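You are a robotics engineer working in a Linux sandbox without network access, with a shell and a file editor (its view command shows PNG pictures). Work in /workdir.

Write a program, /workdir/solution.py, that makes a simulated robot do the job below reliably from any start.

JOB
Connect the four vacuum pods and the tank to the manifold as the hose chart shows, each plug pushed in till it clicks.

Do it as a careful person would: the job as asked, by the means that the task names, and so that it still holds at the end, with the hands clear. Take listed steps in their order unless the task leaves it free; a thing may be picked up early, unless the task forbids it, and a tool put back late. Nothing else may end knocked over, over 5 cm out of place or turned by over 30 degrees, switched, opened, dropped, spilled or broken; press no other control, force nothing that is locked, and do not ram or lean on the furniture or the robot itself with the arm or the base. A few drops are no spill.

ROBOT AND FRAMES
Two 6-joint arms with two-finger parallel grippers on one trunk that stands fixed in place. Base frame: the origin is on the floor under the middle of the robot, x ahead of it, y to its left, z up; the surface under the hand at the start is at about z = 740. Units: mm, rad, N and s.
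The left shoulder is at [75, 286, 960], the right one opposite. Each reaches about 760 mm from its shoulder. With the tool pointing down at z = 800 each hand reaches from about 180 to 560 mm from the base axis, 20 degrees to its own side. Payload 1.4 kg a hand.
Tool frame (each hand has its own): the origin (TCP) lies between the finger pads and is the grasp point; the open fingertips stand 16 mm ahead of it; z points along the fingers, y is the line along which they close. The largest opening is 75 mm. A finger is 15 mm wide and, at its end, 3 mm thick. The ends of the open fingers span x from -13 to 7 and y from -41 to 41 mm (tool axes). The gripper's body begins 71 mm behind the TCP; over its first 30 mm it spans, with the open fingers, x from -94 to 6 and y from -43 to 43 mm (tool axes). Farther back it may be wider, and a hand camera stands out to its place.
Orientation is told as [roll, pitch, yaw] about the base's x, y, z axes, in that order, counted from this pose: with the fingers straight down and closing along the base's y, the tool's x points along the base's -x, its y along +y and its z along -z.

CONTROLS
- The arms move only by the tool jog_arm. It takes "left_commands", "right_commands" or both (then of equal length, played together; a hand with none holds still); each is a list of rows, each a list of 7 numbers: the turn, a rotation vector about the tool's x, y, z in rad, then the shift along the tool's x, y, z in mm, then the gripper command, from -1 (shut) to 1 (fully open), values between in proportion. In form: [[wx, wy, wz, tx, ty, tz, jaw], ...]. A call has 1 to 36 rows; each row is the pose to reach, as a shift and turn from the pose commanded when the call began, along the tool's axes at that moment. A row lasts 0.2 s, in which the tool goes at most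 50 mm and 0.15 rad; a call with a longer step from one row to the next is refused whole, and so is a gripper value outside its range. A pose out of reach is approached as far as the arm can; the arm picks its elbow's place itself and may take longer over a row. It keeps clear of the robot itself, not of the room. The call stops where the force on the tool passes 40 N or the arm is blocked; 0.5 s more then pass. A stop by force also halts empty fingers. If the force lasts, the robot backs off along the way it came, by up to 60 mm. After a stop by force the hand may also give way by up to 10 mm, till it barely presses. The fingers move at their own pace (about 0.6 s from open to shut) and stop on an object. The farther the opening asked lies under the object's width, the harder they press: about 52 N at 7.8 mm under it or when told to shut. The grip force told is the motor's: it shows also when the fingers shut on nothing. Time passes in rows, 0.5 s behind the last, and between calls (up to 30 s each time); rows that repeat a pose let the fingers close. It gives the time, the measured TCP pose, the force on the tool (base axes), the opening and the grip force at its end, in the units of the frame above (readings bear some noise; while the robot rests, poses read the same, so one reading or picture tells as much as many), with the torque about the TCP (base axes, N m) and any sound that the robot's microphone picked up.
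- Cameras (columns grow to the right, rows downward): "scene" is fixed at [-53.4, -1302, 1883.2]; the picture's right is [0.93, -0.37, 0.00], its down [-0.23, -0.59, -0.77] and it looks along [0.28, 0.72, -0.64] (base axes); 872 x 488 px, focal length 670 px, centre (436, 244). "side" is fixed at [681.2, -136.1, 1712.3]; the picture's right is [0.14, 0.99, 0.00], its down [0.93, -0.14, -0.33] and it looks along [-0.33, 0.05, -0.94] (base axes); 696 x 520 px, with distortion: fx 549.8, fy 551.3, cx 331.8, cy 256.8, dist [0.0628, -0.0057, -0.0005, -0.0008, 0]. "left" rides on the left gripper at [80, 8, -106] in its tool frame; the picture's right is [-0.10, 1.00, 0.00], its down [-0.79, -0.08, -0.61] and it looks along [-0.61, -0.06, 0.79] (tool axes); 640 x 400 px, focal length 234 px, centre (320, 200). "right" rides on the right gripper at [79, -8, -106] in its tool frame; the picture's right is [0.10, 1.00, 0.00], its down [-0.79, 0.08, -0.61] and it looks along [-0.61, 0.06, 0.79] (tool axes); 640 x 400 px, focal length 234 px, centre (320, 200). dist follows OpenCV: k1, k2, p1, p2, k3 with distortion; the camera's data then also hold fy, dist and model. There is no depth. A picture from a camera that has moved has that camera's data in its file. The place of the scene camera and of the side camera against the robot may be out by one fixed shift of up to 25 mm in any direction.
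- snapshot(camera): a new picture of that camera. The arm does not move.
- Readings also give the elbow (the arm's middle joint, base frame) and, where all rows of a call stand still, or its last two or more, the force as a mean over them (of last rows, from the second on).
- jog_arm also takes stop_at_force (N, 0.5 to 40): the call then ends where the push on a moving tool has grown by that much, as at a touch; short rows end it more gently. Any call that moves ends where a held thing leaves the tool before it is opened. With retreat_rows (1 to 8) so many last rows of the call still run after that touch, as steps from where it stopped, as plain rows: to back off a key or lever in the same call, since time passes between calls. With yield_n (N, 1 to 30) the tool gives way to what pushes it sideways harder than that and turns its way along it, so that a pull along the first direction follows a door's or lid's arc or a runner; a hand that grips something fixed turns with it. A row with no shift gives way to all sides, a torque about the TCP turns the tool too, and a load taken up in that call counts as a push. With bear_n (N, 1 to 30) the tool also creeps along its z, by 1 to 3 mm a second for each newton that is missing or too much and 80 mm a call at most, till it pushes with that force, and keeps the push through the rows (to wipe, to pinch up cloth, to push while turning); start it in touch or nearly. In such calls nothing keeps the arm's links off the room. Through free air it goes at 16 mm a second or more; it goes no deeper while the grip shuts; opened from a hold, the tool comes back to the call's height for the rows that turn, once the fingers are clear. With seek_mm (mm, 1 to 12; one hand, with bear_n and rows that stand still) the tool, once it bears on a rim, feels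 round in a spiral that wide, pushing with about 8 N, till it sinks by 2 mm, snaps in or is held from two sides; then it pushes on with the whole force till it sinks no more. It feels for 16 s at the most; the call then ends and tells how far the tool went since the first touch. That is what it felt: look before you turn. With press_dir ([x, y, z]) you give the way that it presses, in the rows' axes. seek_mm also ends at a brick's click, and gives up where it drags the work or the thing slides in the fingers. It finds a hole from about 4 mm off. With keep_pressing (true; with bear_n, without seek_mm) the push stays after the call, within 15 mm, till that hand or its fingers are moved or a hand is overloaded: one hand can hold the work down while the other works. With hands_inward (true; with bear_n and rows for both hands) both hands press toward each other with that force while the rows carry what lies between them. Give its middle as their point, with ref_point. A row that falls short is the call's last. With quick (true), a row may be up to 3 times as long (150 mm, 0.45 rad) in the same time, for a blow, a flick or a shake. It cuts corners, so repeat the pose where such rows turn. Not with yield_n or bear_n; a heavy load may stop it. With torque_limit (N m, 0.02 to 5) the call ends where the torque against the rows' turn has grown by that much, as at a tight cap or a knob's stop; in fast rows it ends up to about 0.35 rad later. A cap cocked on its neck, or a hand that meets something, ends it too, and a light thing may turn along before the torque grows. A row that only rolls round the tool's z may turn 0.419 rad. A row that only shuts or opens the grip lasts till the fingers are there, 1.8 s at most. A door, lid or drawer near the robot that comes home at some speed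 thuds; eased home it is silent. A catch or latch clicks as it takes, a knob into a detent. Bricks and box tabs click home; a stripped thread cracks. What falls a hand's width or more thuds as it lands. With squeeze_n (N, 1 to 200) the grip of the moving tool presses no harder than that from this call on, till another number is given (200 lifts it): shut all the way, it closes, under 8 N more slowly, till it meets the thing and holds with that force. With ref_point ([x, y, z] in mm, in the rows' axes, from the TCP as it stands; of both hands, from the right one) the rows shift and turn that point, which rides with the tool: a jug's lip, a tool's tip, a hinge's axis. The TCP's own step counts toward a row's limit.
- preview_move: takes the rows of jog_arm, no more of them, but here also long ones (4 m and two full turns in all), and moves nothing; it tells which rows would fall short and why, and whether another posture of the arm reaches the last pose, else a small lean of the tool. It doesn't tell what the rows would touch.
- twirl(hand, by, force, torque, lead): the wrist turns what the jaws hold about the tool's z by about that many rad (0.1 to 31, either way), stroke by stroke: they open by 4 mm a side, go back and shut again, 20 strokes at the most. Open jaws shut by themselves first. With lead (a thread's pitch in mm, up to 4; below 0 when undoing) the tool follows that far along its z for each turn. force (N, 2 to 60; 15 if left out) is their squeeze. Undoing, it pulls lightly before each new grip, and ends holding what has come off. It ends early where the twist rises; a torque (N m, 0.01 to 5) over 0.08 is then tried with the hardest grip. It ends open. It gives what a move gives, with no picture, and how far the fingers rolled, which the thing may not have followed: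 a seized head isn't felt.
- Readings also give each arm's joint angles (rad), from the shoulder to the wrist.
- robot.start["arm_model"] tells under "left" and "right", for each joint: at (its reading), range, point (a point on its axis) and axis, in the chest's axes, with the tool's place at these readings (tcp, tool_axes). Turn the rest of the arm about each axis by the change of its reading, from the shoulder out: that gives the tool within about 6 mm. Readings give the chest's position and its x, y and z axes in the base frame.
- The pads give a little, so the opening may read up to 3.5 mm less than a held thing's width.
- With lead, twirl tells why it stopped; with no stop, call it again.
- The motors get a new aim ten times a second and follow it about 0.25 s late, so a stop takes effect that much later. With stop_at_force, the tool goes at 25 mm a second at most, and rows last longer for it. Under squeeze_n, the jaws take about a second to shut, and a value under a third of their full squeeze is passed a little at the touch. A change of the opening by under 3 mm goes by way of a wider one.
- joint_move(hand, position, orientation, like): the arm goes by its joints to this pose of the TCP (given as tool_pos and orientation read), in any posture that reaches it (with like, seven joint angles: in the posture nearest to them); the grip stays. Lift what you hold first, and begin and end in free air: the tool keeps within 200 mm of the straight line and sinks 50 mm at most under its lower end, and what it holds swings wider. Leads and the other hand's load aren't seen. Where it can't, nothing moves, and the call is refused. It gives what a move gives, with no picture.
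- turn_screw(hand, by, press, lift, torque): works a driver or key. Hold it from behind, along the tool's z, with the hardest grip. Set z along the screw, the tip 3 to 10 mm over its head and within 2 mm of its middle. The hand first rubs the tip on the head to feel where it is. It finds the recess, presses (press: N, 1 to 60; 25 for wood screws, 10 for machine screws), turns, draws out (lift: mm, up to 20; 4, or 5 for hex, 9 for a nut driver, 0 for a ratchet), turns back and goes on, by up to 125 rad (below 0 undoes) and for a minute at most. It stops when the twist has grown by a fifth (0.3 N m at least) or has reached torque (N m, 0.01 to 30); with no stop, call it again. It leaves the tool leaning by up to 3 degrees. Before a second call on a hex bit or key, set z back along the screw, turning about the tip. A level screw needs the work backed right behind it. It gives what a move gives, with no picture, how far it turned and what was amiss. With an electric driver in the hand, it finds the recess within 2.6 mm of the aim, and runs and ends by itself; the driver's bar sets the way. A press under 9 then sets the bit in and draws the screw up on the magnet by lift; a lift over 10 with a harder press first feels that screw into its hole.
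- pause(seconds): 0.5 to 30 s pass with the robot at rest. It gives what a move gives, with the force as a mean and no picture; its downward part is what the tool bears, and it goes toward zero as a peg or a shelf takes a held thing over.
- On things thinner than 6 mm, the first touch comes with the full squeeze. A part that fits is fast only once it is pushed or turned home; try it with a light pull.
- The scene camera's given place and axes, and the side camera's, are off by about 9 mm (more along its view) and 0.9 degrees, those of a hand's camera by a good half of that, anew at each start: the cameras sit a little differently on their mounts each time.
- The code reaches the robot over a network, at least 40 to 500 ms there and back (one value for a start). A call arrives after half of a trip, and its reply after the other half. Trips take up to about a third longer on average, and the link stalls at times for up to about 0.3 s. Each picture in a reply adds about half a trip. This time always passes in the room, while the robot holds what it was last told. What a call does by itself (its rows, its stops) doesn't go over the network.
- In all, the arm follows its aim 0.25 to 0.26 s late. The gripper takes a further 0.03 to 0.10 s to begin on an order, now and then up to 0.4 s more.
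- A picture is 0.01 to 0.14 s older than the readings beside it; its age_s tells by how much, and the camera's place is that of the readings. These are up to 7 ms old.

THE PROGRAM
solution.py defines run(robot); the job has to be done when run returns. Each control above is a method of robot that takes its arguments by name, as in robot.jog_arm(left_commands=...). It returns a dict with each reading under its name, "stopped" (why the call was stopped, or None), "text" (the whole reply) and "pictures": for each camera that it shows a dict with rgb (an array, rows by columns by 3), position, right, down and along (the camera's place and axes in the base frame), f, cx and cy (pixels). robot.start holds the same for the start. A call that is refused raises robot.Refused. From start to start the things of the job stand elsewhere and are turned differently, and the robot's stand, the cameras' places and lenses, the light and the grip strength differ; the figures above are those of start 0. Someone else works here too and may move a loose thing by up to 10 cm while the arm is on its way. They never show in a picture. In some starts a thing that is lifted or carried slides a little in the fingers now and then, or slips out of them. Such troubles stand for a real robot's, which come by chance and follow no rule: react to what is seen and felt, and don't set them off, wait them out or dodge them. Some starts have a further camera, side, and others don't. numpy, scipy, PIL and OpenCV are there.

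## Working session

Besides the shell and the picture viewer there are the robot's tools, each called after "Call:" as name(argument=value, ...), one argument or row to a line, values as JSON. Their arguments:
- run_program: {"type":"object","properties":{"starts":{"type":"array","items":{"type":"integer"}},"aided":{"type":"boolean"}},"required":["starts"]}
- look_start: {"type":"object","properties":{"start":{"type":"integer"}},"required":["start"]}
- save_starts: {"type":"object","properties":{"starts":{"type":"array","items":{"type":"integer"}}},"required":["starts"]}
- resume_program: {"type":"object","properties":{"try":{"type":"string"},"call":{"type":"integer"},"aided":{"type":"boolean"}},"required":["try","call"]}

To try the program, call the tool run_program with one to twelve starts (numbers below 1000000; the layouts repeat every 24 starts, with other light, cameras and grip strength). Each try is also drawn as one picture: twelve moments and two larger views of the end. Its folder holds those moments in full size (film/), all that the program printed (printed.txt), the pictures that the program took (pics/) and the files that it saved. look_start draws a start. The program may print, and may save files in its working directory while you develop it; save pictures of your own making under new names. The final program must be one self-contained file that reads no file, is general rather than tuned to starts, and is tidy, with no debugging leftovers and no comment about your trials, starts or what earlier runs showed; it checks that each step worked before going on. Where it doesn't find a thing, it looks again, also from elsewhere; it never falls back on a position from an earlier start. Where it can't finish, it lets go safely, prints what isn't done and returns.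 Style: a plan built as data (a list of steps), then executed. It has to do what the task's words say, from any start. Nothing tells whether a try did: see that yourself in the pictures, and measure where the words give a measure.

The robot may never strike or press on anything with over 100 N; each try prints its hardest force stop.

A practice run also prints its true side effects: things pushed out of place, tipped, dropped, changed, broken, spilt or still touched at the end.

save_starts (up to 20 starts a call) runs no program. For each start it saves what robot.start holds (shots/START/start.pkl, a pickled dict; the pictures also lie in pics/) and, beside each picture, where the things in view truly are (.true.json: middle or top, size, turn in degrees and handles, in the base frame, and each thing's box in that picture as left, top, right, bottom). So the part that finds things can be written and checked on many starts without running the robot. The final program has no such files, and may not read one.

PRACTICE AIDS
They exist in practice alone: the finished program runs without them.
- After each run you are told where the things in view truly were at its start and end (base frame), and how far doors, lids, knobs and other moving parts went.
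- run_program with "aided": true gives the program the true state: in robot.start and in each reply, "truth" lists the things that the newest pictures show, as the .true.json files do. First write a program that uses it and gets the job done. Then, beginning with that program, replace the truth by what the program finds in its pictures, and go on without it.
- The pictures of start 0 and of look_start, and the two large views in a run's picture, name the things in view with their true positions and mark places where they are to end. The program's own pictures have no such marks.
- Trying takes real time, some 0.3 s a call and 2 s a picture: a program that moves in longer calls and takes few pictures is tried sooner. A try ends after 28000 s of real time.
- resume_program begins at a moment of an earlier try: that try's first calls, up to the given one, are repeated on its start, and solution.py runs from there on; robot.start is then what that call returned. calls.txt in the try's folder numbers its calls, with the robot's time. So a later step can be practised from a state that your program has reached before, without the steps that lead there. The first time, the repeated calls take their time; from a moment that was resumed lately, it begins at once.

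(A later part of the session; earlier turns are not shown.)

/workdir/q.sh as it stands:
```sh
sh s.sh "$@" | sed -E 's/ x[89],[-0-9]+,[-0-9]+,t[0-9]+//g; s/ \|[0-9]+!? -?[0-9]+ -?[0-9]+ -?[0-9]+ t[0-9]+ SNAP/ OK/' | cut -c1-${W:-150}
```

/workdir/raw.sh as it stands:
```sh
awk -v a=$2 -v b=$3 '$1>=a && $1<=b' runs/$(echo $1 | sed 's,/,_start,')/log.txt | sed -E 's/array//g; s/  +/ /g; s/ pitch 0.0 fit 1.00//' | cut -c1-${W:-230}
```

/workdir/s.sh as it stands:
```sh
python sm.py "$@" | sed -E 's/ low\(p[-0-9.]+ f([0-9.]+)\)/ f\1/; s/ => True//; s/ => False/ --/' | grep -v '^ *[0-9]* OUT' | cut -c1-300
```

```bash
cd /workdir && cat src/i_bench.py
```

```text
# ---------------------------------------------------------------- what lies on the bench

Step = namedtuple("Step", "colour port other_port")
# What to do next for a step: "connect" the thing, or "shift" or "rake" it `by` x, y, z and yaw, in one of the grasps.
Move = namedtuple("Move", "cost step action thing grasps by")

SHIFT_COST = 4.0
PIECE_COST = 5.0
BENCH_DEPTH = 305.0  # from the row to the near edge


def outward(step):
    """Whether the step's port is the left (1) or the right (-1) one of its hose."""
    return np.sign(PORTS[step.port] - PORTS[step.other_port])


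def seated_plug(row, colour, port):
    return Plug(colour, row.port(port) - (PLUG[0] + 1.5) * row.inward, euler(0, 0, row.yaw), 1)


def loose_plugs(row, view, colour, near=None):
    """The plugs of a colour that the view shows lying on the bench."""
    seats = np.reshape([seated_plug(row, colour, port).place for port in row.filled], (-1, 3))

    def wanted(places):
        in_port = (np.linalg.norm(np.cross(seats - view.place, unit(places - view.place)[:, None]), axis=2) < 14).any(1)
        on_bench = (-BENCH_DEPTH < row.depth(places)) & (row.depth(places) < 0)
        return on_bench & ~in_port & (near is None or np.linalg.norm(places - near.place, axis=1) < 45)

    return spot_plugs(view, colour, wanted, near)


def moved(thing, by, pivot):
    """The thing as it lies after a shift and a turn about the pivot."""
    swing = euler(0, 0, by[3])
    return thing._replace(place=pivot + by[:3] + swing @ (thing.place - pivot), axes=swing @ thing.axes)


class Bench:
    """The loose plugs that some views show, and the moves that they allow."""

    def __init__(self, row, grasps, arms, failures):
        self.row, self.grasps, self.arms, self.failures = row, grasps, arms, failures
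        self.views, self.plugs, self.doubtful = [], [], []

    def add(self, view, colours):
        self.views.append(view)
        for colour in colours:
            for plug in loose_plugs(self.row, view, colour):
                (self.plugs if plug.fit > CREDIBLE else self.doubtful).append(plug)

    def vacant(self, colour, port):
        """Whether most views show no plug of this colour in the port."""
        seat = seated_plug(self.row, colour, port)
        spines = seat.at(np.array([[(x, y, 3) for x in range(-8, 9, 4)] for y in range(-6, 7, 3)]))
        shows = np.array([np.minimum(view.at(view.ink(colour), spines) / FAINT[colour], 1).mean(1).max()
                          for view in self.views if np.linalg.norm(view.place - seat.place) < 420])
        return np.sum(shows < 0.9) > np.sum(shows >= 0.9)

    def end(self, colour, side):
        """The left or right plug of a loose hose."""
        def leftness(plug):
            return np.sin(plug.yaw) + (plug.place[1] - self.row.port("D")[1]) / 800

        plugs = sorted((plug for plug in self.plugs if plug.colour == colour), key=lambda plug: -plug.fit)
        middles = [(leftness(plug) + leftness(plugs[0])) / 2 for plug in plugs
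                   if plug.fit > 0.65 and np.linalg.norm(plug.place - plugs[0].place) > 30]
        middle = min(middles, key=abs, default=0)
        return next((plug for plug in plugs if side * (leftness(plug) - middle) > 0), None)

    def ends(self, step):
        """The plug that belongs in the step's port and the hose's other plug; None for one not seen."""
        if step.other_port not in self.row.filled:
            return self.end(step.colour, outward(step)), self.end(step.colour, -outward(step))
        other = seated_plug(self.row, step.colour, step.other_port)
        plugs = [plug for plug in self.plugs
                 if plug.colour == step.colour and np.linalg.norm(plug.place - other.place) < HOSE_LENGTH + 50]
        return max(plugs, key=lambda plug: plug.fit, default=None), other

    def distance(self, colour):
        """How far a loose hose lies from the row; an end that doesn't show may lie on the fixtures."""
        ends = self.end(colour, -1), self.end(colour, 1)
        return np.mean([-self.row.depth(plug.place) if plug else 0 for plug in ends])

    def slack_cost(self, step):
        """A plug brought near to a loose other end pushes the hose about, perhaps off the bench."""
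        other, inner = self.ends(step)[1], step.port in MANIFOLD
        if step.other_port in self.row.filled:
            return 0.0
        if not other:
            return 20.0 * inner
        awkward = inner and not find_grasp(self.row, self.grasps[step.other_port], other)
        spare = max(0, 450 - np.linalg.norm(other.place - self.row.port(step.port)))
        return spare / 30 * (1 + max(0, 340 - other.place[0]) / 30) + 8 * awkward

    def trouble(self, thing):
        """The cost of what may hinder the fingers at a thing: other hoses, and whatever did so before."""
        failed = sum(np.linalg.norm(other.place - thing.place) < 40 for other in self.failures
                     if type(other) is type(thing) and other.colour == thing.colour)
        held = thing.at([-4, 0, 0])
        beside = [np.cross(self.row.inward, held - self.row.port(port))[2] for port in self.row.filled]
        under_hose = -self.row.depth(held) < 110 and min(np.abs(beside), default=np.inf) < 22
        return (80 if isinstance(thing, Piece) else 40) * clutter(self.views, thing) + 5 * failed + 6 * under_hose

    def plugging(self, step, limit):
        """The move that takes the step's plug straight to its port, if there is one below the limit."""
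        plug = self.ends(step)[0]
        grasp = find_grasp(self.row, self.grasps[step.port], plug)
        cost = grasp.cost + self.trouble(plug) + self.slack_cost(step) if grasp else np.inf
        if cost >= limit:
            return None
        grasps = [other for other in self.grasps[step.port] if other.arm is grasp.arm]
        return Move(cost, step, "connect", plug, grasps, None)

    def pieces(self, end, length):
        """Plain pieces of the hose behind a plug, each with its distance from the plug."""
        path = follow_hose(self.views, end, length)
        path = path[:np.cumsum(path[:, 4] - 0.25).argmax() + 1]
        return [(28 + 8.0 * k, Piece(end.colour, np.r_[path[k, :2], LYING], euler(0, 0, path[k, 3] + np.pi), 1))
                for k in range(2, len(path) - 1, 2) if path[k - 2:k + 2, 4].min() > 0.45]

    def landings(self, step, plug, hold):
        """Shifts of the hold that leave the plug lying well, each with its cost and the plug as it will lie."""
        other = self.ends(step)[1]
        twists = (0, 0.8, -0.8) if hold is plug and abs(plug.yaw) > 2 else (0,)
        for ahead, aside, twist in product(range(-90, 301, 30), range(-150, 151, 30), twists):
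            # A hose drawn aside by its end turns that way.
            by = np.r_[hold.axes @ [ahead, aside, 0], np.arctan(1.2 * aside / (220 + max(ahead, 0))) + twist]
            laid = moved(plug, by, hold.place)
            handy = laid.place[0] >= 270 and self.row.depth(laid.place) <= -55 and abs(laid.place[1]) <= 490
            if np.hypot(ahead, aside) < 55 or not handy:
                continue
            span, old_span = (np.linalg.norm(end.place - other.place) if other else 0 for end in (laid, plug))
            if step.other_port in self.row.filled and span > max(old_span - 10, 400):
                continue
            pushing = max(-ahead, 0) * (step.other_port not in self.row.filled)
            yield abs(ahead) / 120 + abs(aside) / 70 + 2 * abs(twist) + pushing / 40, by, laid

    def shifting(self, step, limit):
        """The cheapest move, below the limit, that brings the step's plug where it can be taken."""
        plug, plain = self.ends(step)[0], [grasp for grasp in self.grasps[step.port] if not grasp.cost]
        base = SHIFT_COST + self.slack_cost(step)
        pieces = self.pieces(plug, 180 if step.other_port in self.row.filled else 260)
        holds = [(self.trouble(plug), plug)]
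        holds += [(PIECE_COST + way / 80 + self.trouble(piece), piece) for way, piece in pieces]
        best = None
        for cost, hold in sorted(holds, key=lambda hold: hold[0]):
            if base + cost >= limit:
                break
            grasps = [grasp for grasp in moving_grasps(self.arms, hold) if suits(self.row, grasp, hold, 6)]
            if not grasps:
                continue
            landings = [(extra + self.trouble(laid) / 2, by, laid)
                        for extra, by, laid in self.landings(step, plug, hold)]
            for extra, by, laid in sorted(landings, key=lambda landing: landing[0]):
                if base + cost + extra >= limit:
                    break
                pluggable = find_grasp(self.row, plain, laid, 15)
                grasp = pluggable and find_grasp(self.row, grasps, moved(hold, by, hold.place), 8)
                if grasp:
                    limit = base + cost + extra
                    best = Move(limit, step, "shift", hold, akin(grasp, hold), by)
        return best

    def raking(self, step, limit):
        """The cheapest move, below the limit, that rakes the step's plug away from the robot."""
        plug = self.ends(step)[0]
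        if plug.place[0] >= 215:
            return None
        pieces = [(SHIFT_COST + 2 + way / 40 + self.trouble(piece) + self.slack_cost(step), piece)
                  for way, piece in self.pieces(plug, 130) if abs(piece.axes[1, 0]) > 0.75]
        for cost, piece in sorted(pieces, key=lambda hold: hold[0]):
            rake = cost < limit and find_grasp(self.row, rakes(self.arms, piece), piece, 2)
            if rake:
                return Move(cost, step, "rake", piece, rakes([rake.arm], piece), np.r_[260 - plug.place[0], 0, 0, 0])
        return None

    def drawing(self, step, limit):
        """The cheapest move, below the limit, that draws a hose back so that its hidden plug may come to light."""
        other = self.ends(step)[1]
        pieces = [(2 * SHIFT_COST + PIECE_COST + (HOSE_LENGTH - way) / 80 + self.trouble(piece), way, piece)
                  for way, piece in self.pieces(other, HOSE_LENGTH) if way > 200] if other else []
        for cost, way, piece in sorted(pieces, key=lambda hold: hold[0]):
            by = np.r_[min(60 + (HOSE_LENGTH - way) / 3, 140) * piece.axes[:, 0], 0]
            by[0] = np.clip(by[0], 280 - piece.place[0], -90 - self.row.depth(piece.place))
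            for grasp in moving_grasps(self.arms, piece) if cost < limit else []:
                if all(suits(self.row, grasp, lying, 8) for lying in (piece, moved(piece, by, piece.place))):
                    return Move(cost, step, "shift", piece, akin(grasp, piece), by)
        return None

    def best_move(self, step, limit):
        """The cheapest move for a step, if one costs less than the limit."""
        best = None
        for way in (self.plugging, self.raking, self.shifting) if self.ends(step)[0] else ():
            best = way(step, best.cost if best else limit) or best
            if best and best.cost <= SHIFT_COST + 1:
                break
        return best or self.drawing(step, limit)

    def next_move(self, delays, dearest):
        """The best move for any of some steps, each of which adds its delay to the cost; None if there is none."""
        best, limit = None, np.inf
        for step in sorted(delays, key=delays.get):
            move = delays[step] < limit and self.best_move(step, min(limit - delays[step], dearest))
            if move:
                log("option", step.port, move.cost, delays[step], type(move.thing).__name__, move.by)  #D
                best, limit = move, move.cost + delays[step]
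        return best

    def resting_place(self, move, grasp):
        """Where a plug that won't go in can be put down without pushing its hose toward the edge."""
        port, yaw = self.row.port(move.step.port), wrap(move.thing.yaw)
        spots = [move.thing._replace(place=np.r_[port[:2] + [-back, aside], LYING], axes=euler(0, 0, part * yaw))
                 for part in (0.8, 0.4) for back in (70, 100) for aside in np.sign(yaw) * np.array([30, 60, 0, 90])]
        spots.sort(key=lambda spot: round(self.trouble(spot)))
        return next((spot for spot in spots if suits(self.row, grasp, spot, 8)), move.thing)
```

```bash
cd /workdir && cat src/j_job.py
```

```text
# ---------------------------------------------------------------- the job

# Places to look from, as x, y outward, z and tilt in degrees; both hands go there mirrored.
SURVEY = [(310, 380, 920, 0), (320, 380, 900, 35), (320, 170, 900, 35), (300, 270, 930, 20), (340, 200, 880, 30)]
VANTAGES = [(300, 200, 1000, 0), (370, 370, 960, 0), (270, 360, 980, -10), (390, 150, 950, 0)]
PARKED = (270, 400, 1020, 0)
# The same for the chart, but counted back and outward from the manifold.
CHART_VANTAGES = [(110, 150, 1010, 57), (60, 130, 990, 62), (130, 220, 1030, 55), (40, 170, 1000, 60)]
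CARRYING = TABLE + 85
NUDGES = (1.3, 0, 3.5)  # up or down, at each try to put a plug in
# Strokes of a push: force inward and sideways, twist about the pin and rise of the nose in degrees.
PUSHES = [[(6, 0, 0, 0), (12, 0, 0, 0), *wiggle, (8, 0, 0, 0), (0, 0, 0, 0)] for wiggle in (
    [(17, 0, twist, 0) for twist in (4, 7, 0, -7, -7, 0, 7, 7, 0)],
    [(18, *stroke) for stroke in ((0, 3, 1), (3, 5, 2), (3, 0, 3), (0, -5, 4),
                                  (-3, -5, 5), (-3, 0, 6), (0, 5, 6), (0, 0, 3))])]
MOST_MOVES = 110
DEAREST = 45.0  # a move that costs more is made only as a last resort
PATIENCE = 8  # grips of one plug after which it is carried even if another hose seems to be caught with it
# What a hand has taken: the thing as it lay, and for a plug its pose in the tool's frame and the view that shows it.
Hold = namedtuple("Hold", "grasp thing held view")


class Unfinished(Exception):
    """The job can't be taken any further."""


def mirrored(arm, x, y, z, tilt):
    return pose_at([x, y * SIDES[arm.side], z], tilt=np.radians(tilt))


def holds_plug(arm):
    return 11.5 < arm.gap < 16.5


class Job:
    def __init__(self, robot):
        self.body = Body(robot)
        self.map, self.arms = self.body.map, self.body.arms
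        self.start = robot.start
        self.grasps, self.colours = {}, {}  # for each port
        self.bench = None  # as it was last seen
        self.tries = Counter()  # moves made for each step, and checks of each port
        self.snags = Counter()  # for each step, the grips that caught another hose
        self.failures = []  # things as they lay when they could not be taken
        self.clicks = {}  # for each port, how the arm stood and held the plug when it clicked
        self.proved = set()  # ports whose plugs were home after the last hose was moved

    def spread(self, *where):
        """Takes both hands, wide open, to mirrored places."""
        for arm in self.arms:
            arm.opening = WIDE_OPEN
        self.body.travel({arm: [mirrored(arm, *where)] for arm in self.arms})
        for arm in self.arms:
            if np.abs(arm.aim - arm.q).max() > 0.045: log("resync", arm.side, 1000 * (arm.aim - arm.q))  #D
            if np.abs(arm.aim - arm.q).max() > SAG:
                arm.aim = arm.q

    # ------------------------------------------------------------ making the plan

    def survey(self):
        """Finds each camera's place against its fingers and the row of ports."""
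        views = {arm: [View(self.start["pictures"][arm.side], arm)] for arm in self.arms}
        unsure, waiting, sightings = set(self.arms), [], Counter()
        for count, where in enumerate(SURVEY, 1):
            self.spread(*where)
            for arm in self.arms:
                views[arm].append(self.body.snapshot(arm))
                waiting.insert(0, views[arm][-1])
            if count < 3:
                continue
            unsure = {arm for arm in unsure if not self.map.see_fingertips(views[arm])}
            while waiting and not unsure:
                view = waiting.pop(0)
                sightings[view.arm] += len(self.map.see(view, self.map.open_ports))
                keep_view(view, self.body)  #D
            log("survey", self.map.state[36:], list(sightings.values()))  #D
            if all(sightings[arm] >= 8 for arm in self.arms):
                return
        raise Unfinished("the ports were not found")

    def read_chart(self):
        """The colour of hose for each port."""
        readings = Counter()
        x, y, _ = self.map.port("C")
        for back, aside, z, tilt in CHART_VANTAGES:
            asides = {arm: max(aside + SIDES[arm.side] * y, 110) for arm in self.arms}
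            self.body.travel({arm: [mirrored(arm, max(x - back, 350), asides[arm], z, tilt)] for arm in self.arms})
            for arm in self.arms:
                readings += read_chart(self.body.look(arm))
            log("chart", [(''.join(c[0] if c != 'black' else 'k' for c in r), n) for r, n in readings.most_common(3)])  #D
            for reading, count in readings.most_common(1):
                if count >= 5 and count >= 0.7 * sum(readings.values()):
                    return dict(zip(PORTS, reading))
        raise Unfinished("the hose chart could not be read")

    def inspect(self, colours):
        """Looks over the bench from one vantage after another, telling each time all that was seen so far."""
        bench = self.bench = Bench(self.map, self.grasps, self.arms, self.failures)
        for where in VANTAGES:
            self.spread(*where)
            for arm in self.arms:
                bench.add(self.body.look(arm), colours)
            log("seen", "; ".join(f"{c} " + " ".join("(%.0f %.0f %.0f %.2f)" % (*p.place[:2], np.degrees(p.yaw), p.fit) for p in (bench.end(c, 1), bench.end(c, -1)) if p) for c in colours), unseated(self.map))  #D
            yield bench

    def make_plan(self):
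        """The ten connections. The hose nearest to the row comes first, before others are laid over it."""
        self.survey()
        self.grasps = {port: plugging_grasps(self.arms, self.map, port) for port in PORTS}
        colours = self.colours = self.read_chart()
        for bench in self.inspect(COLOURS):
            if all(bench.end(colour, side) for colour in COLOURS for side in (-1, 1)):
                break
        steps = [Step(colours[port], port, other) for port, other in permutations(PORTS, 2)
                 if colours[port] == colours[other]]
        return sorted(steps, key=lambda step: (bench.distance(step.colour), step.colour, step.port in MANIFOLD))

    # ------------------------------------------------------------ choosing what comes next

    def choose(self, steps):
        """The move that promises best; the plan's order is left where its next step keeps failing or can't be made."""
        colours = list(dict.fromkeys(step.colour for step in steps))
        delays = {step: 2 * self.tries[step] + (0 if step.other_port in self.map.filled else 6)
                  + 9 * colours.index(step.colour) for step in steps}
        for count, bench in enumerate(self.inspect(colours), 1):
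            plug = bench.ends(min(steps, key=delays.get))[0]
            needed = 1 if plug and plug.fit > 0.68 else 2 if plug else 3
            move = count >= needed and bench.next_move(delays, DEAREST)
            if move:
                return move
        log("STOPPED last resort")  #D
        self.bench.plugs += self.bench.doubtful
        move = self.bench.next_move(delays, np.inf)
        if not move:
            raise Unfinished("no plug that is left could be found and reached")
        return move

    # ------------------------------------------------------------ taking and carrying

    def hover(self, arm, pose, opening):
        """Brings the hand down to a pose from above, while the other one gets out of the way."""
        self.body.grip(arm, opening)
        route = [shifted(pose, 40 * UP), pose]
        routes = {other: route if other is arm else [mirrored(other, *PARKED)] for other in self.arms}
        return self.body.travel(routes) or self.body.go(arm, pose, holds=2)

    def brush(self, grasp, plug, view, sense):
        """Brushes over a plug from beside it with shut fingers, so that a hose on top of it stays outside them.

        With sense 1 the fingers come from the side that looks clearer, with -1 from the other.
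        """
        body, arm = self.body, grasp.arm
        high, low = grasp.pose(plug, 45), grasp.pose(plug, 15.5)
        ahead, left = heading(low[3]), heading(low[3] + np.pi / 2)
        room = np.array([[x * ahead + 16 * UP + y * left for y in range(0, 27, 2)] for x in range(-18, 7, 2)])
        crowds = {side: crowding([view], plug.colour, plug.place + room - (1 - side) * 13 * left) for side in (-1, 1)}
        aside = 22 * sense * min(crowds, key=crowds.get) * left
        log("brush", crowds, sense, aside)  #D
        if clearance(self.map, hand_points(arm, shifted(low, aside), grasp.opening)) < 2:
            return True
        if not body.go(arm, high):
            return False
        body.grip(arm, 0)
        if not body.go(arm, shifted(high, aside), shifted(low, aside), holds=2):
            return False
        body.grip(arm, grasp.opening - 10)
        return body.go(arm, low)

    def reach(self, thing, grasps, daring, brushing):
        """Brings the fingers down around a plug or a piece of hose; gives the grasp and the thing as seen, or None."""
        body, arm = self.body, grasps[0].arm
        grasp = find_grasp(self.map, grasps, thing, margin=0)
        if not (grasp and self.hover(arm, grasp.pose(thing, HOVER), grasp.opening)):
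            return None
        high, is_plug = body.look(arm), not isinstance(thing, Piece)
        if is_plug:
            thing = max(loose_plugs(self.map, high, thing.colour, thing), default=None, key=lambda plug: plug.fit)
        else:
            thing = find_hose(high, thing)
        grasp = thing and find_grasp(self.map, grasps, thing, margin=0)
        log("high", show(thing), grasp and grasp[1:])  #D
        if not grasp:
            return None
        arm.opening = grasp.opening
        if not body.go(arm, grasp.pose(thing, 60), grasp.pose(thing, 28), holds=2):
            return None
        low = body.look(arm)
        thing = fit_lying(high, low, thing) if is_plug else find_hose(low, thing)
        log("low", show(thing), thing and clutter([low], thing), thing and true(thing))  #D
        if not thing or thing.fit < 0.4 or not is_plug and clutter([low], thing) > 0.06 + 0.025 * daring:
            return None
        grasp = find_grasp(self.map, [grasp, *grasps], thing, margin=0) or grasp
        arm.opening = grasp.opening
        if brushing and not self.brush(grasp, thing, low, brushing) or not body.go(arm, grasp.pose(thing, 8)):
            return None
        # The fingers are narrowed, so that their tips come down between the thing and a hose beside it.
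        body.grip(arm, grasp.opening - 10)
        if not body.go(arm, grasp.pose(thing)):
            return None
        log("down", body.miss(arm, grasp.pose(thing)), true(thing))  #D
        return grasp, thing

    def take(self, move):
        """Gets the move's thing, and nothing else, between the fingers; gives a Hold, or None."""
        arm, thing = move.grasps[0].arm, move.thing
        for brushing in (0, 1, -1):
            if brushing:
                self.let_go(arm)
            reached = self.reach(thing, move.grasps, self.tries[move.step], brushing)
            if not reached:
                return None
            grasp, thing = reached
            down = self.body.miss(arm, grasp.pose(thing))[2] < 6  # else the fingertips stand on something
            smooth = down and self.body.grip(arm, 0)
            log("gap", arm.gap)  #D
            if isinstance(thing, Piece):
                return Hold(grasp, thing, None, None) if 2 < arm.gap < 6.6 else None
            if holds_plug(arm):
                view = self.body.look(arm)
                held = self.in_hand(arm, thing)
                held = fit_held([view], held) if move.action == "connect" else held
                log("grip", show(self.in_hand(arm, thing)), "->", show(held), "SNARED" * bool(snared(view, held)), overhang(held))  #D
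                if self.snags[move.step] > PATIENCE or smooth and not snared(view, held):
                    return Hold(grasp, thing, held, view)
                self.snags[move.step] += 1
            elif arm.gap < 2:
                return None
        return None

    def carry(self, arm, *goal):
        """Lifts what the hand holds, and takes it to the goal clear of the robot and the fixtures."""
        lifted = self.body.pose(arm)
        lifted[2] = max(CARRYING, lifted[2] + 20)
        clear = shifted(lifted, -max(self.map.depth(lifted[:3]) + 85, 0) * self.map.inward)
        clear[0] = max(clear[0], 320)
        return self.body.go(arm, lifted, clear, *goal, pace=30, holds=2)

    def let_go(self, arm):
        """Opens the hand and lifts it away."""
        if arm.opening < 32:
            self.body.grip(arm, 32)
        pose = self.body.pose(arm)
        back = 20 * self.map.inward * (self.map.depth(pose[:3]) > -80)
        self.body.go(arm, shifted(pose, 30 * UP), shifted(pose, max(CARRYING + 55 - pose[2], 40) * UP - back), holds=0)

    def put_down(self, grasp, spot):
        self.carry(grasp.arm, grasp.pose(spot, 45), grasp.pose(spot, 3))

    def shift(self, move):
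        """Takes a plug or a piece of hose across the bench, or as far as the hose lets it."""
        body, arm, hold = self.body, move.grasps[0].arm, self.take(move)
        if not hold:
            return False
        pushing = move.by[:3] @ hold.thing.axes[:, 0] < 0
        lift = 14 if pushing else 70 if hold.held and self.map.filled else 45
        start = body.pose(arm)
        goal = shifted(start + np.r_[move.by, 0, 0], 2 * UP)
        if not body.go(arm, shifted(start, lift * UP), shifted(goal, lift * UP), pace=30):
            goal = body.pose(arm)
            goal[2] = start[2] + 4
        return body.go(arm, goal)

    def rake(self, move):
        """Sets the open fingers down between the robot and a hose, and draws the hose away."""
        body, arm = self.body, move.grasps[0].arm
        self.failures.append(move.thing)
        above = self.hover(arm, move.grasps[0].pose(move.thing, HOVER + 30), Rake.opening)
        piece = above and find_hose(body.look(arm), move.thing)
        rake = piece and find_grasp(self.map, move.grasps, piece, margin=0)
        log("high", show(piece or None), rake and rake[1:])  #D
        if rake:
            if body.go(arm, rake.pose(piece, 60), rake.pose(piece, 28), holds=2):
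                body.go(arm, rake.pose(piece))
            log("down", body.miss(arm, rake.pose(piece)), rake.pose(piece))  #D
            body.go(arm, pose_at(body.pose(arm)[:3] + move.by[:3] - 3 * UP))
            body.look(arm)  #D
        return True

    # ------------------------------------------------------------ plugging in

    def in_hand(self, arm, plug):
        """The plug's pose in the tool's frame, now that the fingers have turned and centred it."""
        pose = self.body.pose(arm)
        axes = tool_axes(*pose[3:])
        along = unit((plug.axes[:, 0] @ axes) * [1, 0, 1])
        across = [0, -np.sign(along[0]), 0]
        place = ((plug.place - pose[:3]) @ axes) * [1, 0, 1]
        return plug._replace(place=place, axes=np.c_[along, across, np.cross(along, across)])

    def secure(self, arm, held, view):
        """Takes the plug anew if it sits too far back or forward in the fingers.

        Gives the plug in the tool's frame and the view of it, or None if it can't be plugged in as it sits.
        """
        body = self.body
        plug = held._replace(place=view.tool_place + view.tool_axes @ held.place, axes=view.tool_axes @ held.axes)
        if rooted(view, plug) < 0.3:  # it is held the wrong way round
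            log("STOPPED unrooted")  #D
            return None
        if abs(overhang(held)) > 4.5:
            pose = body.pose(arm)
            body.grip(arm, 22)
            body.go(arm, shifted(pose, overhang(held) * heading(pose[3])))
            body.grip(arm, 0)
            view = body.look(arm)
            held = fit_held([view], held._replace(place=held.at([-overhang(held), 0, 0])))
            log("regrip", show(held), overhang(held))  #D
        return (held, view) if holds_plug(arm) and abs(overhang(held)) < 7.5 else None

    def facing(self, held, port, gap, aside=0.0, above=0.0):
        """The pose that brings the pin's tip so far before the port, the nose a little raised."""
        tilt = np.arctan2(held.axes[2, 0], -held.axes[0, 0]) + 0.015
        tilt = np.clip(tilt, lean_for(port) + (0.035 if port == "TANK" else -0.1), lean_for(port) + 0.12)
        tip = self.map.port(port) + euler(0, 0, self.map.yaw) @ [-gap, aside, above]
        return pose_at(tip - tool_axes(self.map.yaw, tilt) @ held.tip, self.map.yaw, tilt)

    def push(self, arm, held, strokes):
        """Presses the plug in from where its pin touches, and lets up again; True if it clicked.

        The joints are soft, so a straight push is had by aiming each beyond its place by what it yields.
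        """
        body, row = self.body, euler(0, 0, self.map.yaw)
        _, axes, jacobian = arm.chain.solve(arm.q + self.map.offsets(arm.side))
        aims = []
        for force, sideways, twist, rise in strokes:
            rock = row @ np.radians([twist, -rise, 0])
            motion = np.r_[3 * self.map.inward - np.cross(rock, axes @ held.tip), rock]
            torques = row @ [force, sideways, 0] @ jacobian[:3]
            aims.append(arm.aim + np.linalg.solve(jacobian, motion) + GIVE * torques / 1000)
        before = len(body.heard)
        body.play({arm: aims})
        return body.heard.rfind("snap", before) > body.heard.rfind("pop", before)

    def press(self, arm, held, least):
        """Pushes at least so many times, and more if the plug goes deeper; True if it clicked."""
        start = self.body.pose(arm)
        for count, strokes in enumerate(2 * PUSHES):
            if count >= least and self.body.miss(arm, start) @ self.map.inward < 4.5:
                break
            clicked = self.push(arm, held, strokes)
            log("push", self.body.miss(arm, start), 'snap' * clicked, true(self.body.pose(arm)))  #D
            if clicked:
                return True
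        return False

    def insert(self, arm, port, held, view):
        """Carries the held plug to the port, lines it up and pushes it in; True once it has clicked."""
        body, views = self.body, [view]
        beside = 36 * np.sign(body.pose(arm)[1] - self.map.port(port)[1])
        for nudge in NUDGES:
            if not (self.carry(arm, self.facing(held, port, 56, beside, 35)) and holds_plug(arm)):
                return False
            views.append(body.look(arm, self.map.open_ports))
            log("aside", views[-1].ports, self.map.port(port), show(held))  #D
            sighting = self.facing(held, port, 42, views[-1].eye[1] / 2, -7 if port == "TANK" else -2)
            there = body.go(arm, shifted(sighting, -10 * self.map.inward)) and body.go(arm, sighting, holds=2)
            if not (there and holds_plug(arm)):
                return False
            views.append(body.look(arm, self.map.open_ports))
            held = fit_held(views[-3:], held)
            log("slit", port in views[-1].ports, len(views[-1].ports), self.map.port(port), show(held), body.miss(arm, self.facing(held, port, 0)), true(body.pose(arm)))  #D
            if held.fit < 0.07:
                return False
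            # Along the camera's line of sight, the pin meets the hole even if its distance is misjudged.
            sight = tool_axes(*self.facing(held, port, 0)[3:]) @ (held.tip - views[-1].eye)
            for gap in (22, 13, 6, -3):
                pose = self.facing(held, port, gap, 0, nudge - gap * sight[2] / (sight @ self.map.inward))
                body.go(arm, pose)
                log("near", gap, body.miss(arm, pose), true(pose))  #D
                if gap > 0 and np.linalg.norm(body.miss(arm, pose)) > 11:  # a hose holds the hand back
                    return False
            if self.press(arm, held, 2):
                self.clicks[port] = arm, arm.q, held
                return True
            body.go(arm, shifted(pose, -30 * self.map.inward))
        return False

    def connect(self, move):
        """Takes a plug and puts it into its port; one that won't go in is laid down again."""
        arm, port, hold = move.grasps[0].arm, move.step.port, self.take(move)
        secured = hold and self.secure(arm, hold.held, hold.view)
        if not secured:
            return False
        if self.insert(arm, port, *secured):
            self.map.filled.add(port)
        elif holds_plug(arm):
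            plain = hold.grasp._replace(skew=0, roll=0)
            self.put_down(plain, self.bench.resting_place(move, plain))
        return True

    def prove(self, port):
        """Takes hold of a plug in its port again and presses it home, as a moved hose may have drawn it back."""
        body, (arm, q, held) = self.body, self.clicks[port]
        self.tries[port] += 1
        ahead = overhang(held) - 1.5
        pose = shifted(body.pose(arm, q), ahead * self.map.inward)
        above = self.hover(arm, shifted(pose, 60 * UP - 20 * self.map.inward), 40)
        down = above and all(body.go(arm, shifted(pose, height * UP), holds=2) for height in (24, 10, 0))
        if down and np.linalg.norm(body.miss(arm, pose)) < 5:
            body.grip(arm, 0)
        log("PROVE", port, arm.gap, body.miss(arm, pose), true(pose))  #D
        if holds_plug(arm):
            self.press(arm, held._replace(place=held.at([-ahead, 0, 0])), 1)
            self.proved.add(port)
        self.let_go(arm)
        if port not in self.proved:
            self.check_ports()

    # ------------------------------------------------------------ working through the plan

    def make(self, move):
        """Makes one move, lets go, and remembers a thing that could not be taken."""
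        step, arm = move.step, move.grasps[0].arm
        log("MOVE", step.colour, step.port, arm.side, "Rake" if move.action == "rake" else type(move.thing).__name__, show(move.thing), "TO " + str(move.by) if move.by is not None else "", move.cost)  #D
        self.tries[step] += 1
        self.proved.clear()
        action = {"connect": self.connect, "shift": self.shift, "rake": self.rake}[move.action]
        taken = action(move)
        if not taken:
            self.failures.append(move.thing)
        self.let_go(arm)
        log("RESULT", step.port, taken, step.port in self.map.filled)  #D

    def check_ports(self):
        """Looks along the row, and counts a port as open again if its plug is gone."""
        *_, bench = self.inspect([])
        self.map.filled -= {port for port in self.map.filled if bench.vacant(self.colours[port], port)}
        log("CHECK", self.map.open_ports)  #D

    def execute(self, plan):
        """Makes the plan's connections, then goes over them once more."""
        for _ in range(MOST_MOVES):
            pending = [step for step in plan if step.port not in self.map.filled]
            unproved = [port for port in PORTS if port not in self.proved and self.tries[port] < 4]
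            if self.body.robot.t > 1500: break  #D
            self.body.heard = ""
            if pending:
                self.make(self.choose(pending))
            elif unproved:
                self.prove(min(unproved, key=lambda port: (self.tries[port], self.clicks[port][0].side)))
            else:
                return
            if "pop" in self.body.heard:
                self.proved.clear()
                self.check_ports()
        raise Unfinished("too many attempts failed")

    def withdraw(self):
        """Sets down whatever is still held, and takes both hands clear."""
        for arm in self.arms:
            pose = self.body.pose(arm)
            if arm.opening == 0 and self.map.depth(pose[:3]) < -60:
                self.body.go(arm, pose_at([*pose[:2], min(pose[2], TABLE + 25)], *pose[3:]))
            if arm.opening < WIDE_OPEN and pose[2] < CARRYING + 30:
                self.let_go(arm)
        self.spread(*PARKED)


def run(robot):
    robot = begin(robot)  #D
    job = Job(robot)
    try:
        job.execute(job.make_plan())
    except (Unfinished, ValueError, IndexError) as reason:
        import traceback; traceback.print_exc(file=sys.stdout)  #D
        print(f"Not done: {reason}. Still open: {', '.join(job.map.open_ports) or 'none'}.")
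    job.withdraw()
    if job.map.filled - job.proved:
        print(f"Clicked in, but not checked again at the end: {', '.join(sorted(job.map.filled - job.proved))}.")
    [job.body.look(arm) for arm in job.arms]  #D
    log("END", job.map.open_ports, sum(job.tries.values()), unseated(job.map))  #D
```

```bash
cd /workdir && sh q.sh 036_start137 | cut -c1-170 | head -70; python tv.py 036/137:334,381,419
```

```text
== 036_start137
21@28 green POD 4 R f0.85 g14.3 off1.36 OK
49@69 green C R f0.82 g13.8 off1.31 OK
74@103 red POD 3 R f0.82 g13.9 off2.28 OK
102@144 red A L f0.91 g14.5 off-0.4 OK
127@178 blue POD 2 L f0.91 g14.4 off-0.5 OK
155@217 blue D R f0.58 THUD, STOPF g15.8 off-6.6 SNARED low(p1.2 f0.86) BRUSH STOPF MISS --
188@258 blue D R Piece LAY f0.54 --
201@278 blue D R Piece LAY f0.85 g4.60 --
217@301 blue D R f0.84 g14.0 off0.46 OK
242@336 yellow POD 1 R LAY f0.94 g13.9 off-8.6 --
259@363 yellow POD 1 L f0.94 g14.3 off-0.2 OK
284@396 yellow B L f0.88 g14.3 off-1.9 OK
309@432 black TANK R f0.84 g14.1 off1.93 OK
334@467 black IN R f0.49 g13.8 off-5.7 RE-3.0 MISS POP MISS OK
381@522 yellow POD 1 R Piece LAY low:None --
397@541 yellow POD 1 R Piece LAY f0.88 g4.10 --
419@567 yellow POD 1 R Piece LAY f0.89 g3.80 --
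441@593 yellow POD 1 R Piece LAY f0.91 --
457@613 yellow POD 1 R Piece LAY f0.88 g3.50 --
479@639 yellow POD 1 R Piece LAY low:None --
495@659 yellow POD 1 R Piece LAY high:None --
509@676 yellow POD 1 R Piece LAY low:None --
525@695 yellow POD 1 R Piece LAY high:None --
539@712 yellow POD 1 R Piece LAY high:None --
553@729 yellow POD 1 R Piece LAY high:None --
570@751 yellow POD 1 R Piece LAY f0.89 g6.40 MISS MISS --
592@778 yellow POD 1 R Piece LAY f0.89 g3.10 --
614@804 yellow POD 1 R Piece LAY f0.89 g3.40 --
636@831 yellow POD 1 R Piece LAY low:None --
652@848 yellow POD 1 R Piece LAY f0.89 g4.40 --
674@874 yellow POD 1 R Piece LAY f0.89 g4.70 --
696@900 yellow POD 1 R Piece LAY f0.87 g4.10 --
718@925 yellow POD 1 R Piece LAY f0.88 g4.50 --
740@951 yellow POD 1 R Piece LAY f0.88 g4.50 --
762@977 yellow POD 1 R Piece LAY f0.87 g4.90 --
787@1007 yellow POD 1 R Piece LAY low:None --
803@1035 yellow POD 1 R Piece LAY f0.87 g4.30 --
825@1060 yellow POD 1 R Piece LAY f0.89 g4.60 --
847@1086 yellow POD 1 R Piece LAY f0.89 g4.50 --
869@1112 yellow POD 1 R Piece LAY f0.83 g5.20 POP, --
900@1147 black IN R f0.89 g13.9 off3.53 OK
931@1184 yellow B R Piece LAY f0.87 g6.50 MISS MISS --
953@1213 yellow B R Piece LAY f0.90 g4.60 --
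975@1244 yellow B R Piece LAY f0.89 g4.30 --
997@1271 yellow B R Piece LAY f0.91 g4.20 --
1019@1298 yellow B R Piece LAY f0.90 g2.60 --
1041@1324 yellow B R Piece LAY f0.90 g2.60 MISS --
1063@1350 yellow B R Piece LAY f0.88 g4.70 --
1085@1376 yellow B R LAY f0.51 g14.1 off-9.4 SNARED low(p-0.8 f0.46) BRUSH g0.00 --
1122@1419 yellow B R f0.88 g13.8 off1.04 OK
1153@1463 yellow POD 1 R Piece LAY f0.89 g4.40 --
1172@1488 yellow POD 1 R Piece LAY high:None --
job.execute(job.make_plan())
~~~~~~~~~~~^^^^^^^^^^^^^^^^^
 1180 1506 END ['POD 1'] 52
```

```bash
cd /workdir && sh raw.sh 036/137 334 425 | cut -c1-260
```

```text
334 467 seen black (305 -20 85 0.69) 
334 467 option IN 0.00 0 Plug None
334 467 MOVE black IN right Plug black [305.0 -20.0 747.4] yaw 84.6 pitch 0.0 fit 0.69 0.00
337 473 high black [313.0 -7.0 747.4] yaw 75.4 pitch 0.0 fit 0.61 (0.6108652381980153, 0, 0, False)
339 475 low black [310.2 -12.7 754.5] yaw 79.6 pitch -16.9 fit 0.49 0.32 TRUE 311 -8 751 t84
342 479 down [-0.3 0.7 0.7] TRUE 310 -9 748 t88
343 480 gap 13.80
344 480 grip black [-3.5 -0.0 15.7] yaw 180.0 pitch 35.0 fit 0.49 -> black [ 1.5 0.3 15.1] yaw 180.0 pitch 30.3 fit 0.08 -5.74
348 484 regrip black [-1.7 -0.7 20.1] yaw 180.0 pitch 21.5 fit 0.12 -3.00
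349 488 MISS [('right', ([ 373.4, -135.7, 819.6, -0.0, 0.5, 0.0]), ([ 0.4, 20.3, -0.2]))]
350 488 aside ['IN'] [ 462.3 -175.2 771.0] black [-1.7 -0.7 20.1] yaw 180.0 pitch 21.5 fit 0.12
351 490 HEARD pop
352 492 MISS [('right', ([ 386.1, -179.9, 782.6, -0.0, 0.5, 0.0]), ([-11.8, -12.7, -4.6]))]
353 492 slit False 0 [ 462.3 -175.2 771.0] black [-1.5 -0.5 19.3] yaw 180.0 pitch 22.0 fit 0.22 [-54.8 -19.3 -6.3] REL -54 -23 -11 t96
354 494 near 22 [-2.8 -3.2 -0.9] REL -25 -5 6 t98
355 495 near 13 [-2.1 -0.4 -0.6] REL -16 -2 2 t98
356 496 near 6 [-1.4 0.0 0.1] REL -8 -1 0 t98
357 497 near -3 [-1.4 0.5 0.2] REL 1 0 -4 t98
358 500 HEARD snap
358 500 push [6.6 0.1 0.9] snap REL 8 0 -3 t99
360 503 RESULT IN True True
363 506 seen OUT yellow z657 B dx6
366 508 seen OUT yellow z657 B dx6
369 511 seen OUT yellow z657 B dx6
372 514 seen OUT yellow z657 B dx6
372 514 CHECK ['POD 1']
375 516 seen yellow OUT yellow z657 B dx6
378 519 seen yellow OUT yellow z657 B dx6
381 522 seen yellow OUT yellow z657 B dx6
381 522 option POD 1 14.05 4 Piece [99.9 -4.5 0.0 0.0]
381 522 MOVE yellow POD 1 right Piece yellow [ 180.1 -190.0 747.4] yaw -2.9 TO [99.9 -4.5 0.0 0.0] 14.05
384 527 high yellow [ 179.8 -196.0 747.4] yaw -14.4 pitch 0.0 fit 0.42 (-0.2, 0, 0, False)
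386 530 low None None None
388 533 RESULT POD 1 False False
391 535 seen yellow OUT yellow z657 B dx6
394 538 seen yellow OUT yellow z657 B dx6
397 541 seen yellow OUT yellow z657 B dx6
397 541 option POD 1 14.65 6 Piece [103.4 11.3 0.0 0.0]
397 541 MOVE yellow POD 1 right Piece yellow [ 221.1 -190.2 747.4] yaw 6.2 TO [103.4 11.3 0.0 0.0] 14.65
400 546 high yellow [ 222.2 -200.1 747.4] yaw 0.5 pitch 0.0 fit 0.89 (-0.2, 0, 0, False)
402 548 low yellow [ 222.2 -198.1 747.4] yaw 0.5 pitch 0.0 fit 0.88 0.00 TRUE 95 -186 657 t34
405 551 down [-0.7 -0.7 0.7] TRUE 95 -186 657 t34
406 552 gap 4.10
410 559 RESULT POD 1 True False
413 561 seen yellow OUT yellow z668 B dx6
416 564 seen yellow OUT yellow z668 B dx6
419 567 seen yellow OUT yellow z668 B dx6
419 567 option POD 1 14.65 8 Piece [103.4 11.3 0.0 0.0]
419 567 MOVE yellow POD 1 right Piece yellow [ 224.8 -185.8 747.4] yaw 6.2 TO [103.4 11.3 0.0 0.0] 14.65
422 572 high yellow [ 226.0 -196.7 747.4] yaw 0.5 pitch 0.0 fit 0.89 (-0.2, 0, 0, False)
424 574 low yellow [ 226.0 -195.7 747.4] yaw 0.5 pitch 0.0 fit 0.89 0.00 TRUE 98 -191 668 t36
```

View /workdir/v/a.png

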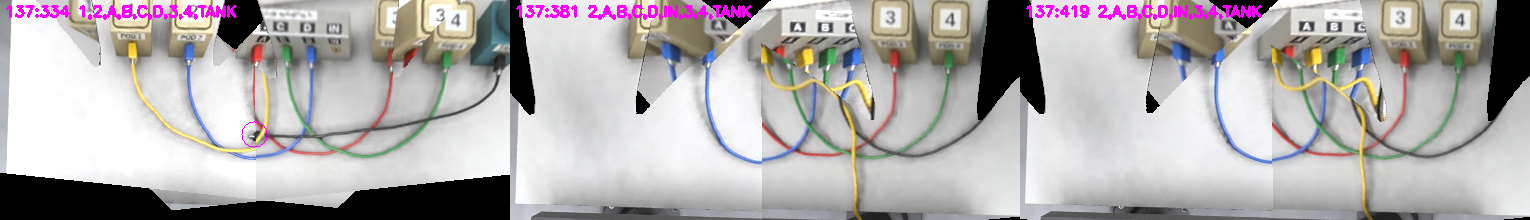

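```bash
cd /workdir && grep -E "MOVE|seen" runs/036_start137/log.txt | sed -n '30,140p' | cut -c1-150 | awk 'NR%1==0' | grep -v "^$" | uniq -f2 | head -90; cat tv.py pv.py t67.py | head -120
```

```text
284 396 seen yellow (244 -178 -91 0.81); black (245 154 86 0.80) (284 -362 -85 0.80) 
284 396 MOVE yellow B left Plug yellow [ 244.0 -178.0  747.4] yaw -90.8 pitch 0.0 fit 0.81  1.58
309 432 seen black (261 157 109 0.76) (280 -359 -85 0.81) 
309 432 MOVE black TANK right Plug black [ 280.0 -359.0  747.4] yaw -84.6 pitch 0.0 fit 0.81  0.00
334 467 seen black (305 -20 85 0.69) 
334 467 MOVE black IN right Plug black [305.0 -20.0 747.4] yaw 84.6 pitch 0.0 fit 0.69  0.00
363 506 seen  OUT yellow z657 B dx6
375 516 seen yellow  OUT yellow z657 B dx6
381 522 MOVE yellow POD 1 right Piece yellow [ 180.1 -190.0  747.4] yaw -2.9 pitch 0.0 fit 1.00 TO [99.9 -4.5  0.0  0.0] 14.05
391 535 seen yellow  OUT yellow z657 B dx6
397 541 MOVE yellow POD 1 right Piece yellow [ 221.1 -190.2  747.4] yaw 6.2 pitch 0.0 fit 1.00 TO [103.4  11.3   0.0   0.0] 14.65
413 561 seen yellow  OUT yellow z668 B dx6
419 567 MOVE yellow POD 1 right Piece yellow [ 224.8 -185.8  747.4] yaw 6.2 pitch 0.0 fit 1.00 TO [103.4  11.3   0.0   0.0] 14.65
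435 587 seen yellow  OUT yellow z668 B dx6
441 593 MOVE yellow POD 1 right Piece yellow [ 287.3 -191.5  747.4] yaw 24.6 pitch 0.0 fit 1.00 TO [84.4 58.2  0.0  0.0] 16.75
451 607 seen yellow  OUT yellow z668 B dx6
457 613 MOVE yellow POD 1 right Piece yellow [ 223.8 -180.8  747.4] yaw 2.8 pitch 0.0 fit 1.00 TO [103.9   5.1   0.0   0.0] 14.65
473 634 seen yellow  OUT yellow z669 B dx6
479 639 MOVE yellow POD 1 right Piece yellow [ 187.0 -182.1  747.4] yaw 2.8 pitch 0.0 fit 1.00 TO [109.2   5.3   0.0   0.0] 19.85
489 653 seen yellow  OUT yellow z669 B dx6
495 659 MOVE yellow POD 1 right Piece yellow [ 175.3 -180.6  747.4] yaw -2.9 pitch 0.0 fit 1.00 TO [109.2  -5.6   0.0   0.0] 24.85
503 670 seen yellow  OUT yellow z669 B dx6
509 676 MOVE yellow POD 1 right Piece yellow [ 177.3 -181.5  747.4] yaw 15.4 pitch 0.0 fit 1.00 TO [105.4  29.0   0.0   0.0] 29.85
519 690 seen yellow  OUT yellow z669 B dx6
525 695 MOVE yellow POD 1 right Piece yellow [ 178.3 -183.0  747.4] yaw 2.8 pitch 0.0 fit 1.00 TO [109.2   5.3   0.0   0.0] 34.85
533 706 seen yellow  OUT yellow z669 B dx6
539 712 MOVE yellow POD 1 right Piece yellow [ 178.1 -181.3  747.4] yaw 0.5 pitch 0.0 fit 1.00 TO [109.3   1.0   0.0   0.0] 39.85
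547 723 seen yellow  OUT yellow z669 B dx6
553 729 MOVE yellow POD 1 right Piece yellow [ 176.0 -180.1  747.4] yaw -2.9 pitch 0.0 fit 1.00 TO [104.0  -5.3   0.0   0.0] 44.65
561 740 seen yellow  OUT yellow z669 B dx6
570 751 MOVE yellow POD 1 right Piece yellow [ 336.0 -188.4  747.4] yaw -12.1 pitch 0.0 fit 1.00 TO [ 35.8 -29.3   0.0   0.0] 16.05
586 772 seen yellow  OUT yellow z690 B dx6
592 778 MOVE yellow POD 1 right Piece yellow [ 235.4 -192.6  747.4] yaw -0.6 pitch 0.0 fit 1.00 TO [98.7 -1.1  0.0  0.0] 14.45
608 798 seen yellow  OUT yellow z701 B dx6
614 804 MOVE yellow POD 1 right Piece yellow [ 218.5 -212.9  747.4] yaw -20.1 pitch 0.0 fit 1.00 TO [102.7 -37.6   0.0   0.0] 14.85
630 825 seen yellow  OUT yellow z715 B dx6
636 831 MOVE yellow POD 1 right Piece yellow [ 170.2 -272.9  747.4] yaw 17.7 pitch 0.0 fit 1.00 TO [109.8  18.6   0.0   0.0] 13.05
646 843 seen yellow  OUT yellow z715 B dx6
652 848 MOVE yellow POD 1 right Piece yellow [ 216.2 -259.6  747.4] yaw 12.0 pitch 0.0 fit 1.00 TO [75.7 16.0  0.0  0.0] 13.65
668 868 seen yellow  OUT yellow z720 B dx6
674 874 MOVE yellow POD 1 right Piece yellow [ 215.9 -266.6  747.4] yaw 5.1 pitch 0.0 fit 1.00 TO [77.0  6.9  0.0  0.0] 13.65
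690 894 seen yellow  OUT yellow z729 B dx6
696 900 MOVE yellow POD 1 right Piece yellow [ 206.1 -290.6  747.4] yaw 29.2 pitch 0.0 fit 1.00 TO [73.9 35.1  0.0  0.0] 13.45
712 920 seen yellow  OUT yellow z732 B dx6
718 925 MOVE yellow POD 1 right Piece yellow [ 220.4 -289.2  747.4] yaw 13.1 pitch 0.0 fit 1.00 TO [90.9 21.2  0.0  0.0] 14.25
734 946 seen yellow  OUT yellow z717 B dx5
740 951 MOVE yellow POD 1 right Piece yellow [ 222.2 -270.7  747.4] yaw 17.7 pitch 0.0 fit 1.00 TO [78.8 25.1  0.0  0.0] 13.85
756 971 seen yellow  OUT yellow z734 B dx5
762 977 MOVE yellow POD 1 right Piece yellow [ 210.7 -287.1  747.4] yaw 12.0 pitch 0.0 fit 1.00 TO [86.1 18.2  0.0  0.0] 14.05
778 997 seen yellow  OUT yellow z734 B dx5
787 1007 seen yellow (417 -162 55 0.61) OUT yellow z734 B dx5
787 1007 MOVE yellow POD 1 right Piece yellow [ 171.9 -313.6  747.4] yaw 23.4 pitch 0.0 fit 1.00 TO [108.1  24.4   0.0   0.0] 13.05
797 1029 seen yellow  OUT yellow z734 B dx5
803 1035 MOVE yellow POD 1 right Piece yellow [ 217.1 -296.6  747.4] yaw 20.0 pitch 0.0 fit 1.00 TO [82.7 30.1  0.0  0.0] 14.05
819 1054 seen yellow  OUT yellow z730 B dx5
825 1060 MOVE yellow POD 1 right Piece yellow [ 222.7 -281.2  747.4] yaw 9.7 pitch 0.0 fit 1.00 TO [86.7 14.8  0.0  0.0] 14.05
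841 1080 seen yellow  OUT yellow z733 B dx5
"""tv.py 023/1:207,226 ... : the last two bench views before these calls laid flat (robot at the bottom); o = true plugs, line = detections"""
from off import *
k=.5;X,Y=np.meshgrid(np.arange(580,140,-1/k),np.arange(500,-520,-1/k),indexing='ij');W=np.stack([X,Y,0*X+745],-1)
px=lambda p:(int((500-p[1])*k),int((580-p[0])*k))
ims=[];lab=[]
for a in sys.argv[1:]:
    r,ns=a.split(':');V=views(r.replace('/','_start'))
    for n in map(int,ns.split(',')):
        high=[m for m in V if m<=n+1 and V[m]['gap']>70]
        ms=[max(m for m in high if V[m]['side']==s) for s in SIDES]
        ms=sorted(m for m in high if m>=min(ms)-1-3*0)[-2:] if 0 else ms
        out=np.zeros(X.shape+(3,),np.float32);best=np.full(X.shape,1e9)
        for m in ms:
            v=mkview(V[m]);c=v.at(v.rgb,W);d=np.linalg.norm(W-v.place,axis=-1);ok=np.isfinite(c).all(-1)&(d<best);out[ok]=c[ok];best[ok]=d[ok]
        im=np.clip(out[...,::-1]*215,0,255).astype(np.uint8).copy()
        for t in V[ms[-1]]['truth'] or []:
            if 'plug' in t['name'] and t['centre'][2]<765: cv2.circle(im,px(t['centre']),13,(255,0,255),1)
        ims.append(im);lab.append(f'{r[4:]}:{n} '+','.join(p.replace('POD ','') for p in PORTS if p in v.map.filled))
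mont(ims,3,'v/a.png',labels=lab)
"""pv.py 023/1:208,210 ... whole views, upright"""
from off import *
ims=[];lab=[];k=1
for a in sys.argv[1:]:
    r,ns=a.split(':');V=views(r.replace('/','_start'))
    for n in ns.split(','):
        n=min(m for m in V if m>=int(n));v=mkview(V[n]);ims.append(cv2.resize(bgr(v)[::-1,::-1][90:].copy(),None,fx=.8,fy=.8,interpolation=cv2.INTER_AREA));lab.append(f'{r[4:]}:{n}{v.arm.side[0]}')
mont(ims,3,'v/a.png',labels=lab)
import glob,re,sys,numpy as np
P={"POD 1": 320, "POD 2": 215, "A": 90, "B": 45, "C": 0, "D": -45, "IN": -90,"POD 3": -195, "POD 4": -295, "TANK": -395}
pairs=[("POD 1","B"),("POD 2","D"),("A","POD 3"),("C","POD 4"),("IN","TANK")]
other={a:b for p in pairs for a,b in(p,p[::-1])}
n=0
for f in sorted(sum([glob.glob('runs/%s_start*/log.txt'%r) for r in sys.argv[1:]],[])):
    filled=set();C=None;cur=None
    for l in open(f):
        w=l.split()
        if len(w)<3: continue
        k=w[2];nums=lambda s:[float(x) for x in re.findall(r'-?\d+\.\d*',s)]
        if k=='survey': C=nums(l.split('[')[1])[:2]
        if k=='CHECK': filled={p for p in P if "'%s'"%p not in l}
        if k=='MOVE':
            port=re.search(r'MOVE \w+ (POD \d|\w+) ',l).group(1);cur=None
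            if ' TO ' in l or other[port] not in filled: continue
            n+=1
            x,y=nums(l.split('[')[1])[:2];d=C[0]-x;y-=C[1]
            for a,b in pairs:
                if a in filled and b in filled and P[b]-25<y<P[a]+25 and d<215:
                    lo,hi=sorted((P[port],P[other[port]]))
                    gap=max(P[b]-hi,lo-P[a])
                    if gap>0: cur=[f[5:-8].replace('_start','/'),w[0],port,'in',a,b,'gap',gap,'d %d y %d'%(d,y)]
        if cur is not None and k=='HEARD': cur.append(' '.join(w[3:]))
        if cur is not None and k in('MISS','STOPPED'): cur.append(k[0])
        if k=='RESULT':
            if w[-1]=='True': filled.add(port)
            if cur: print(*cur)
            cur=None
print(n)
```

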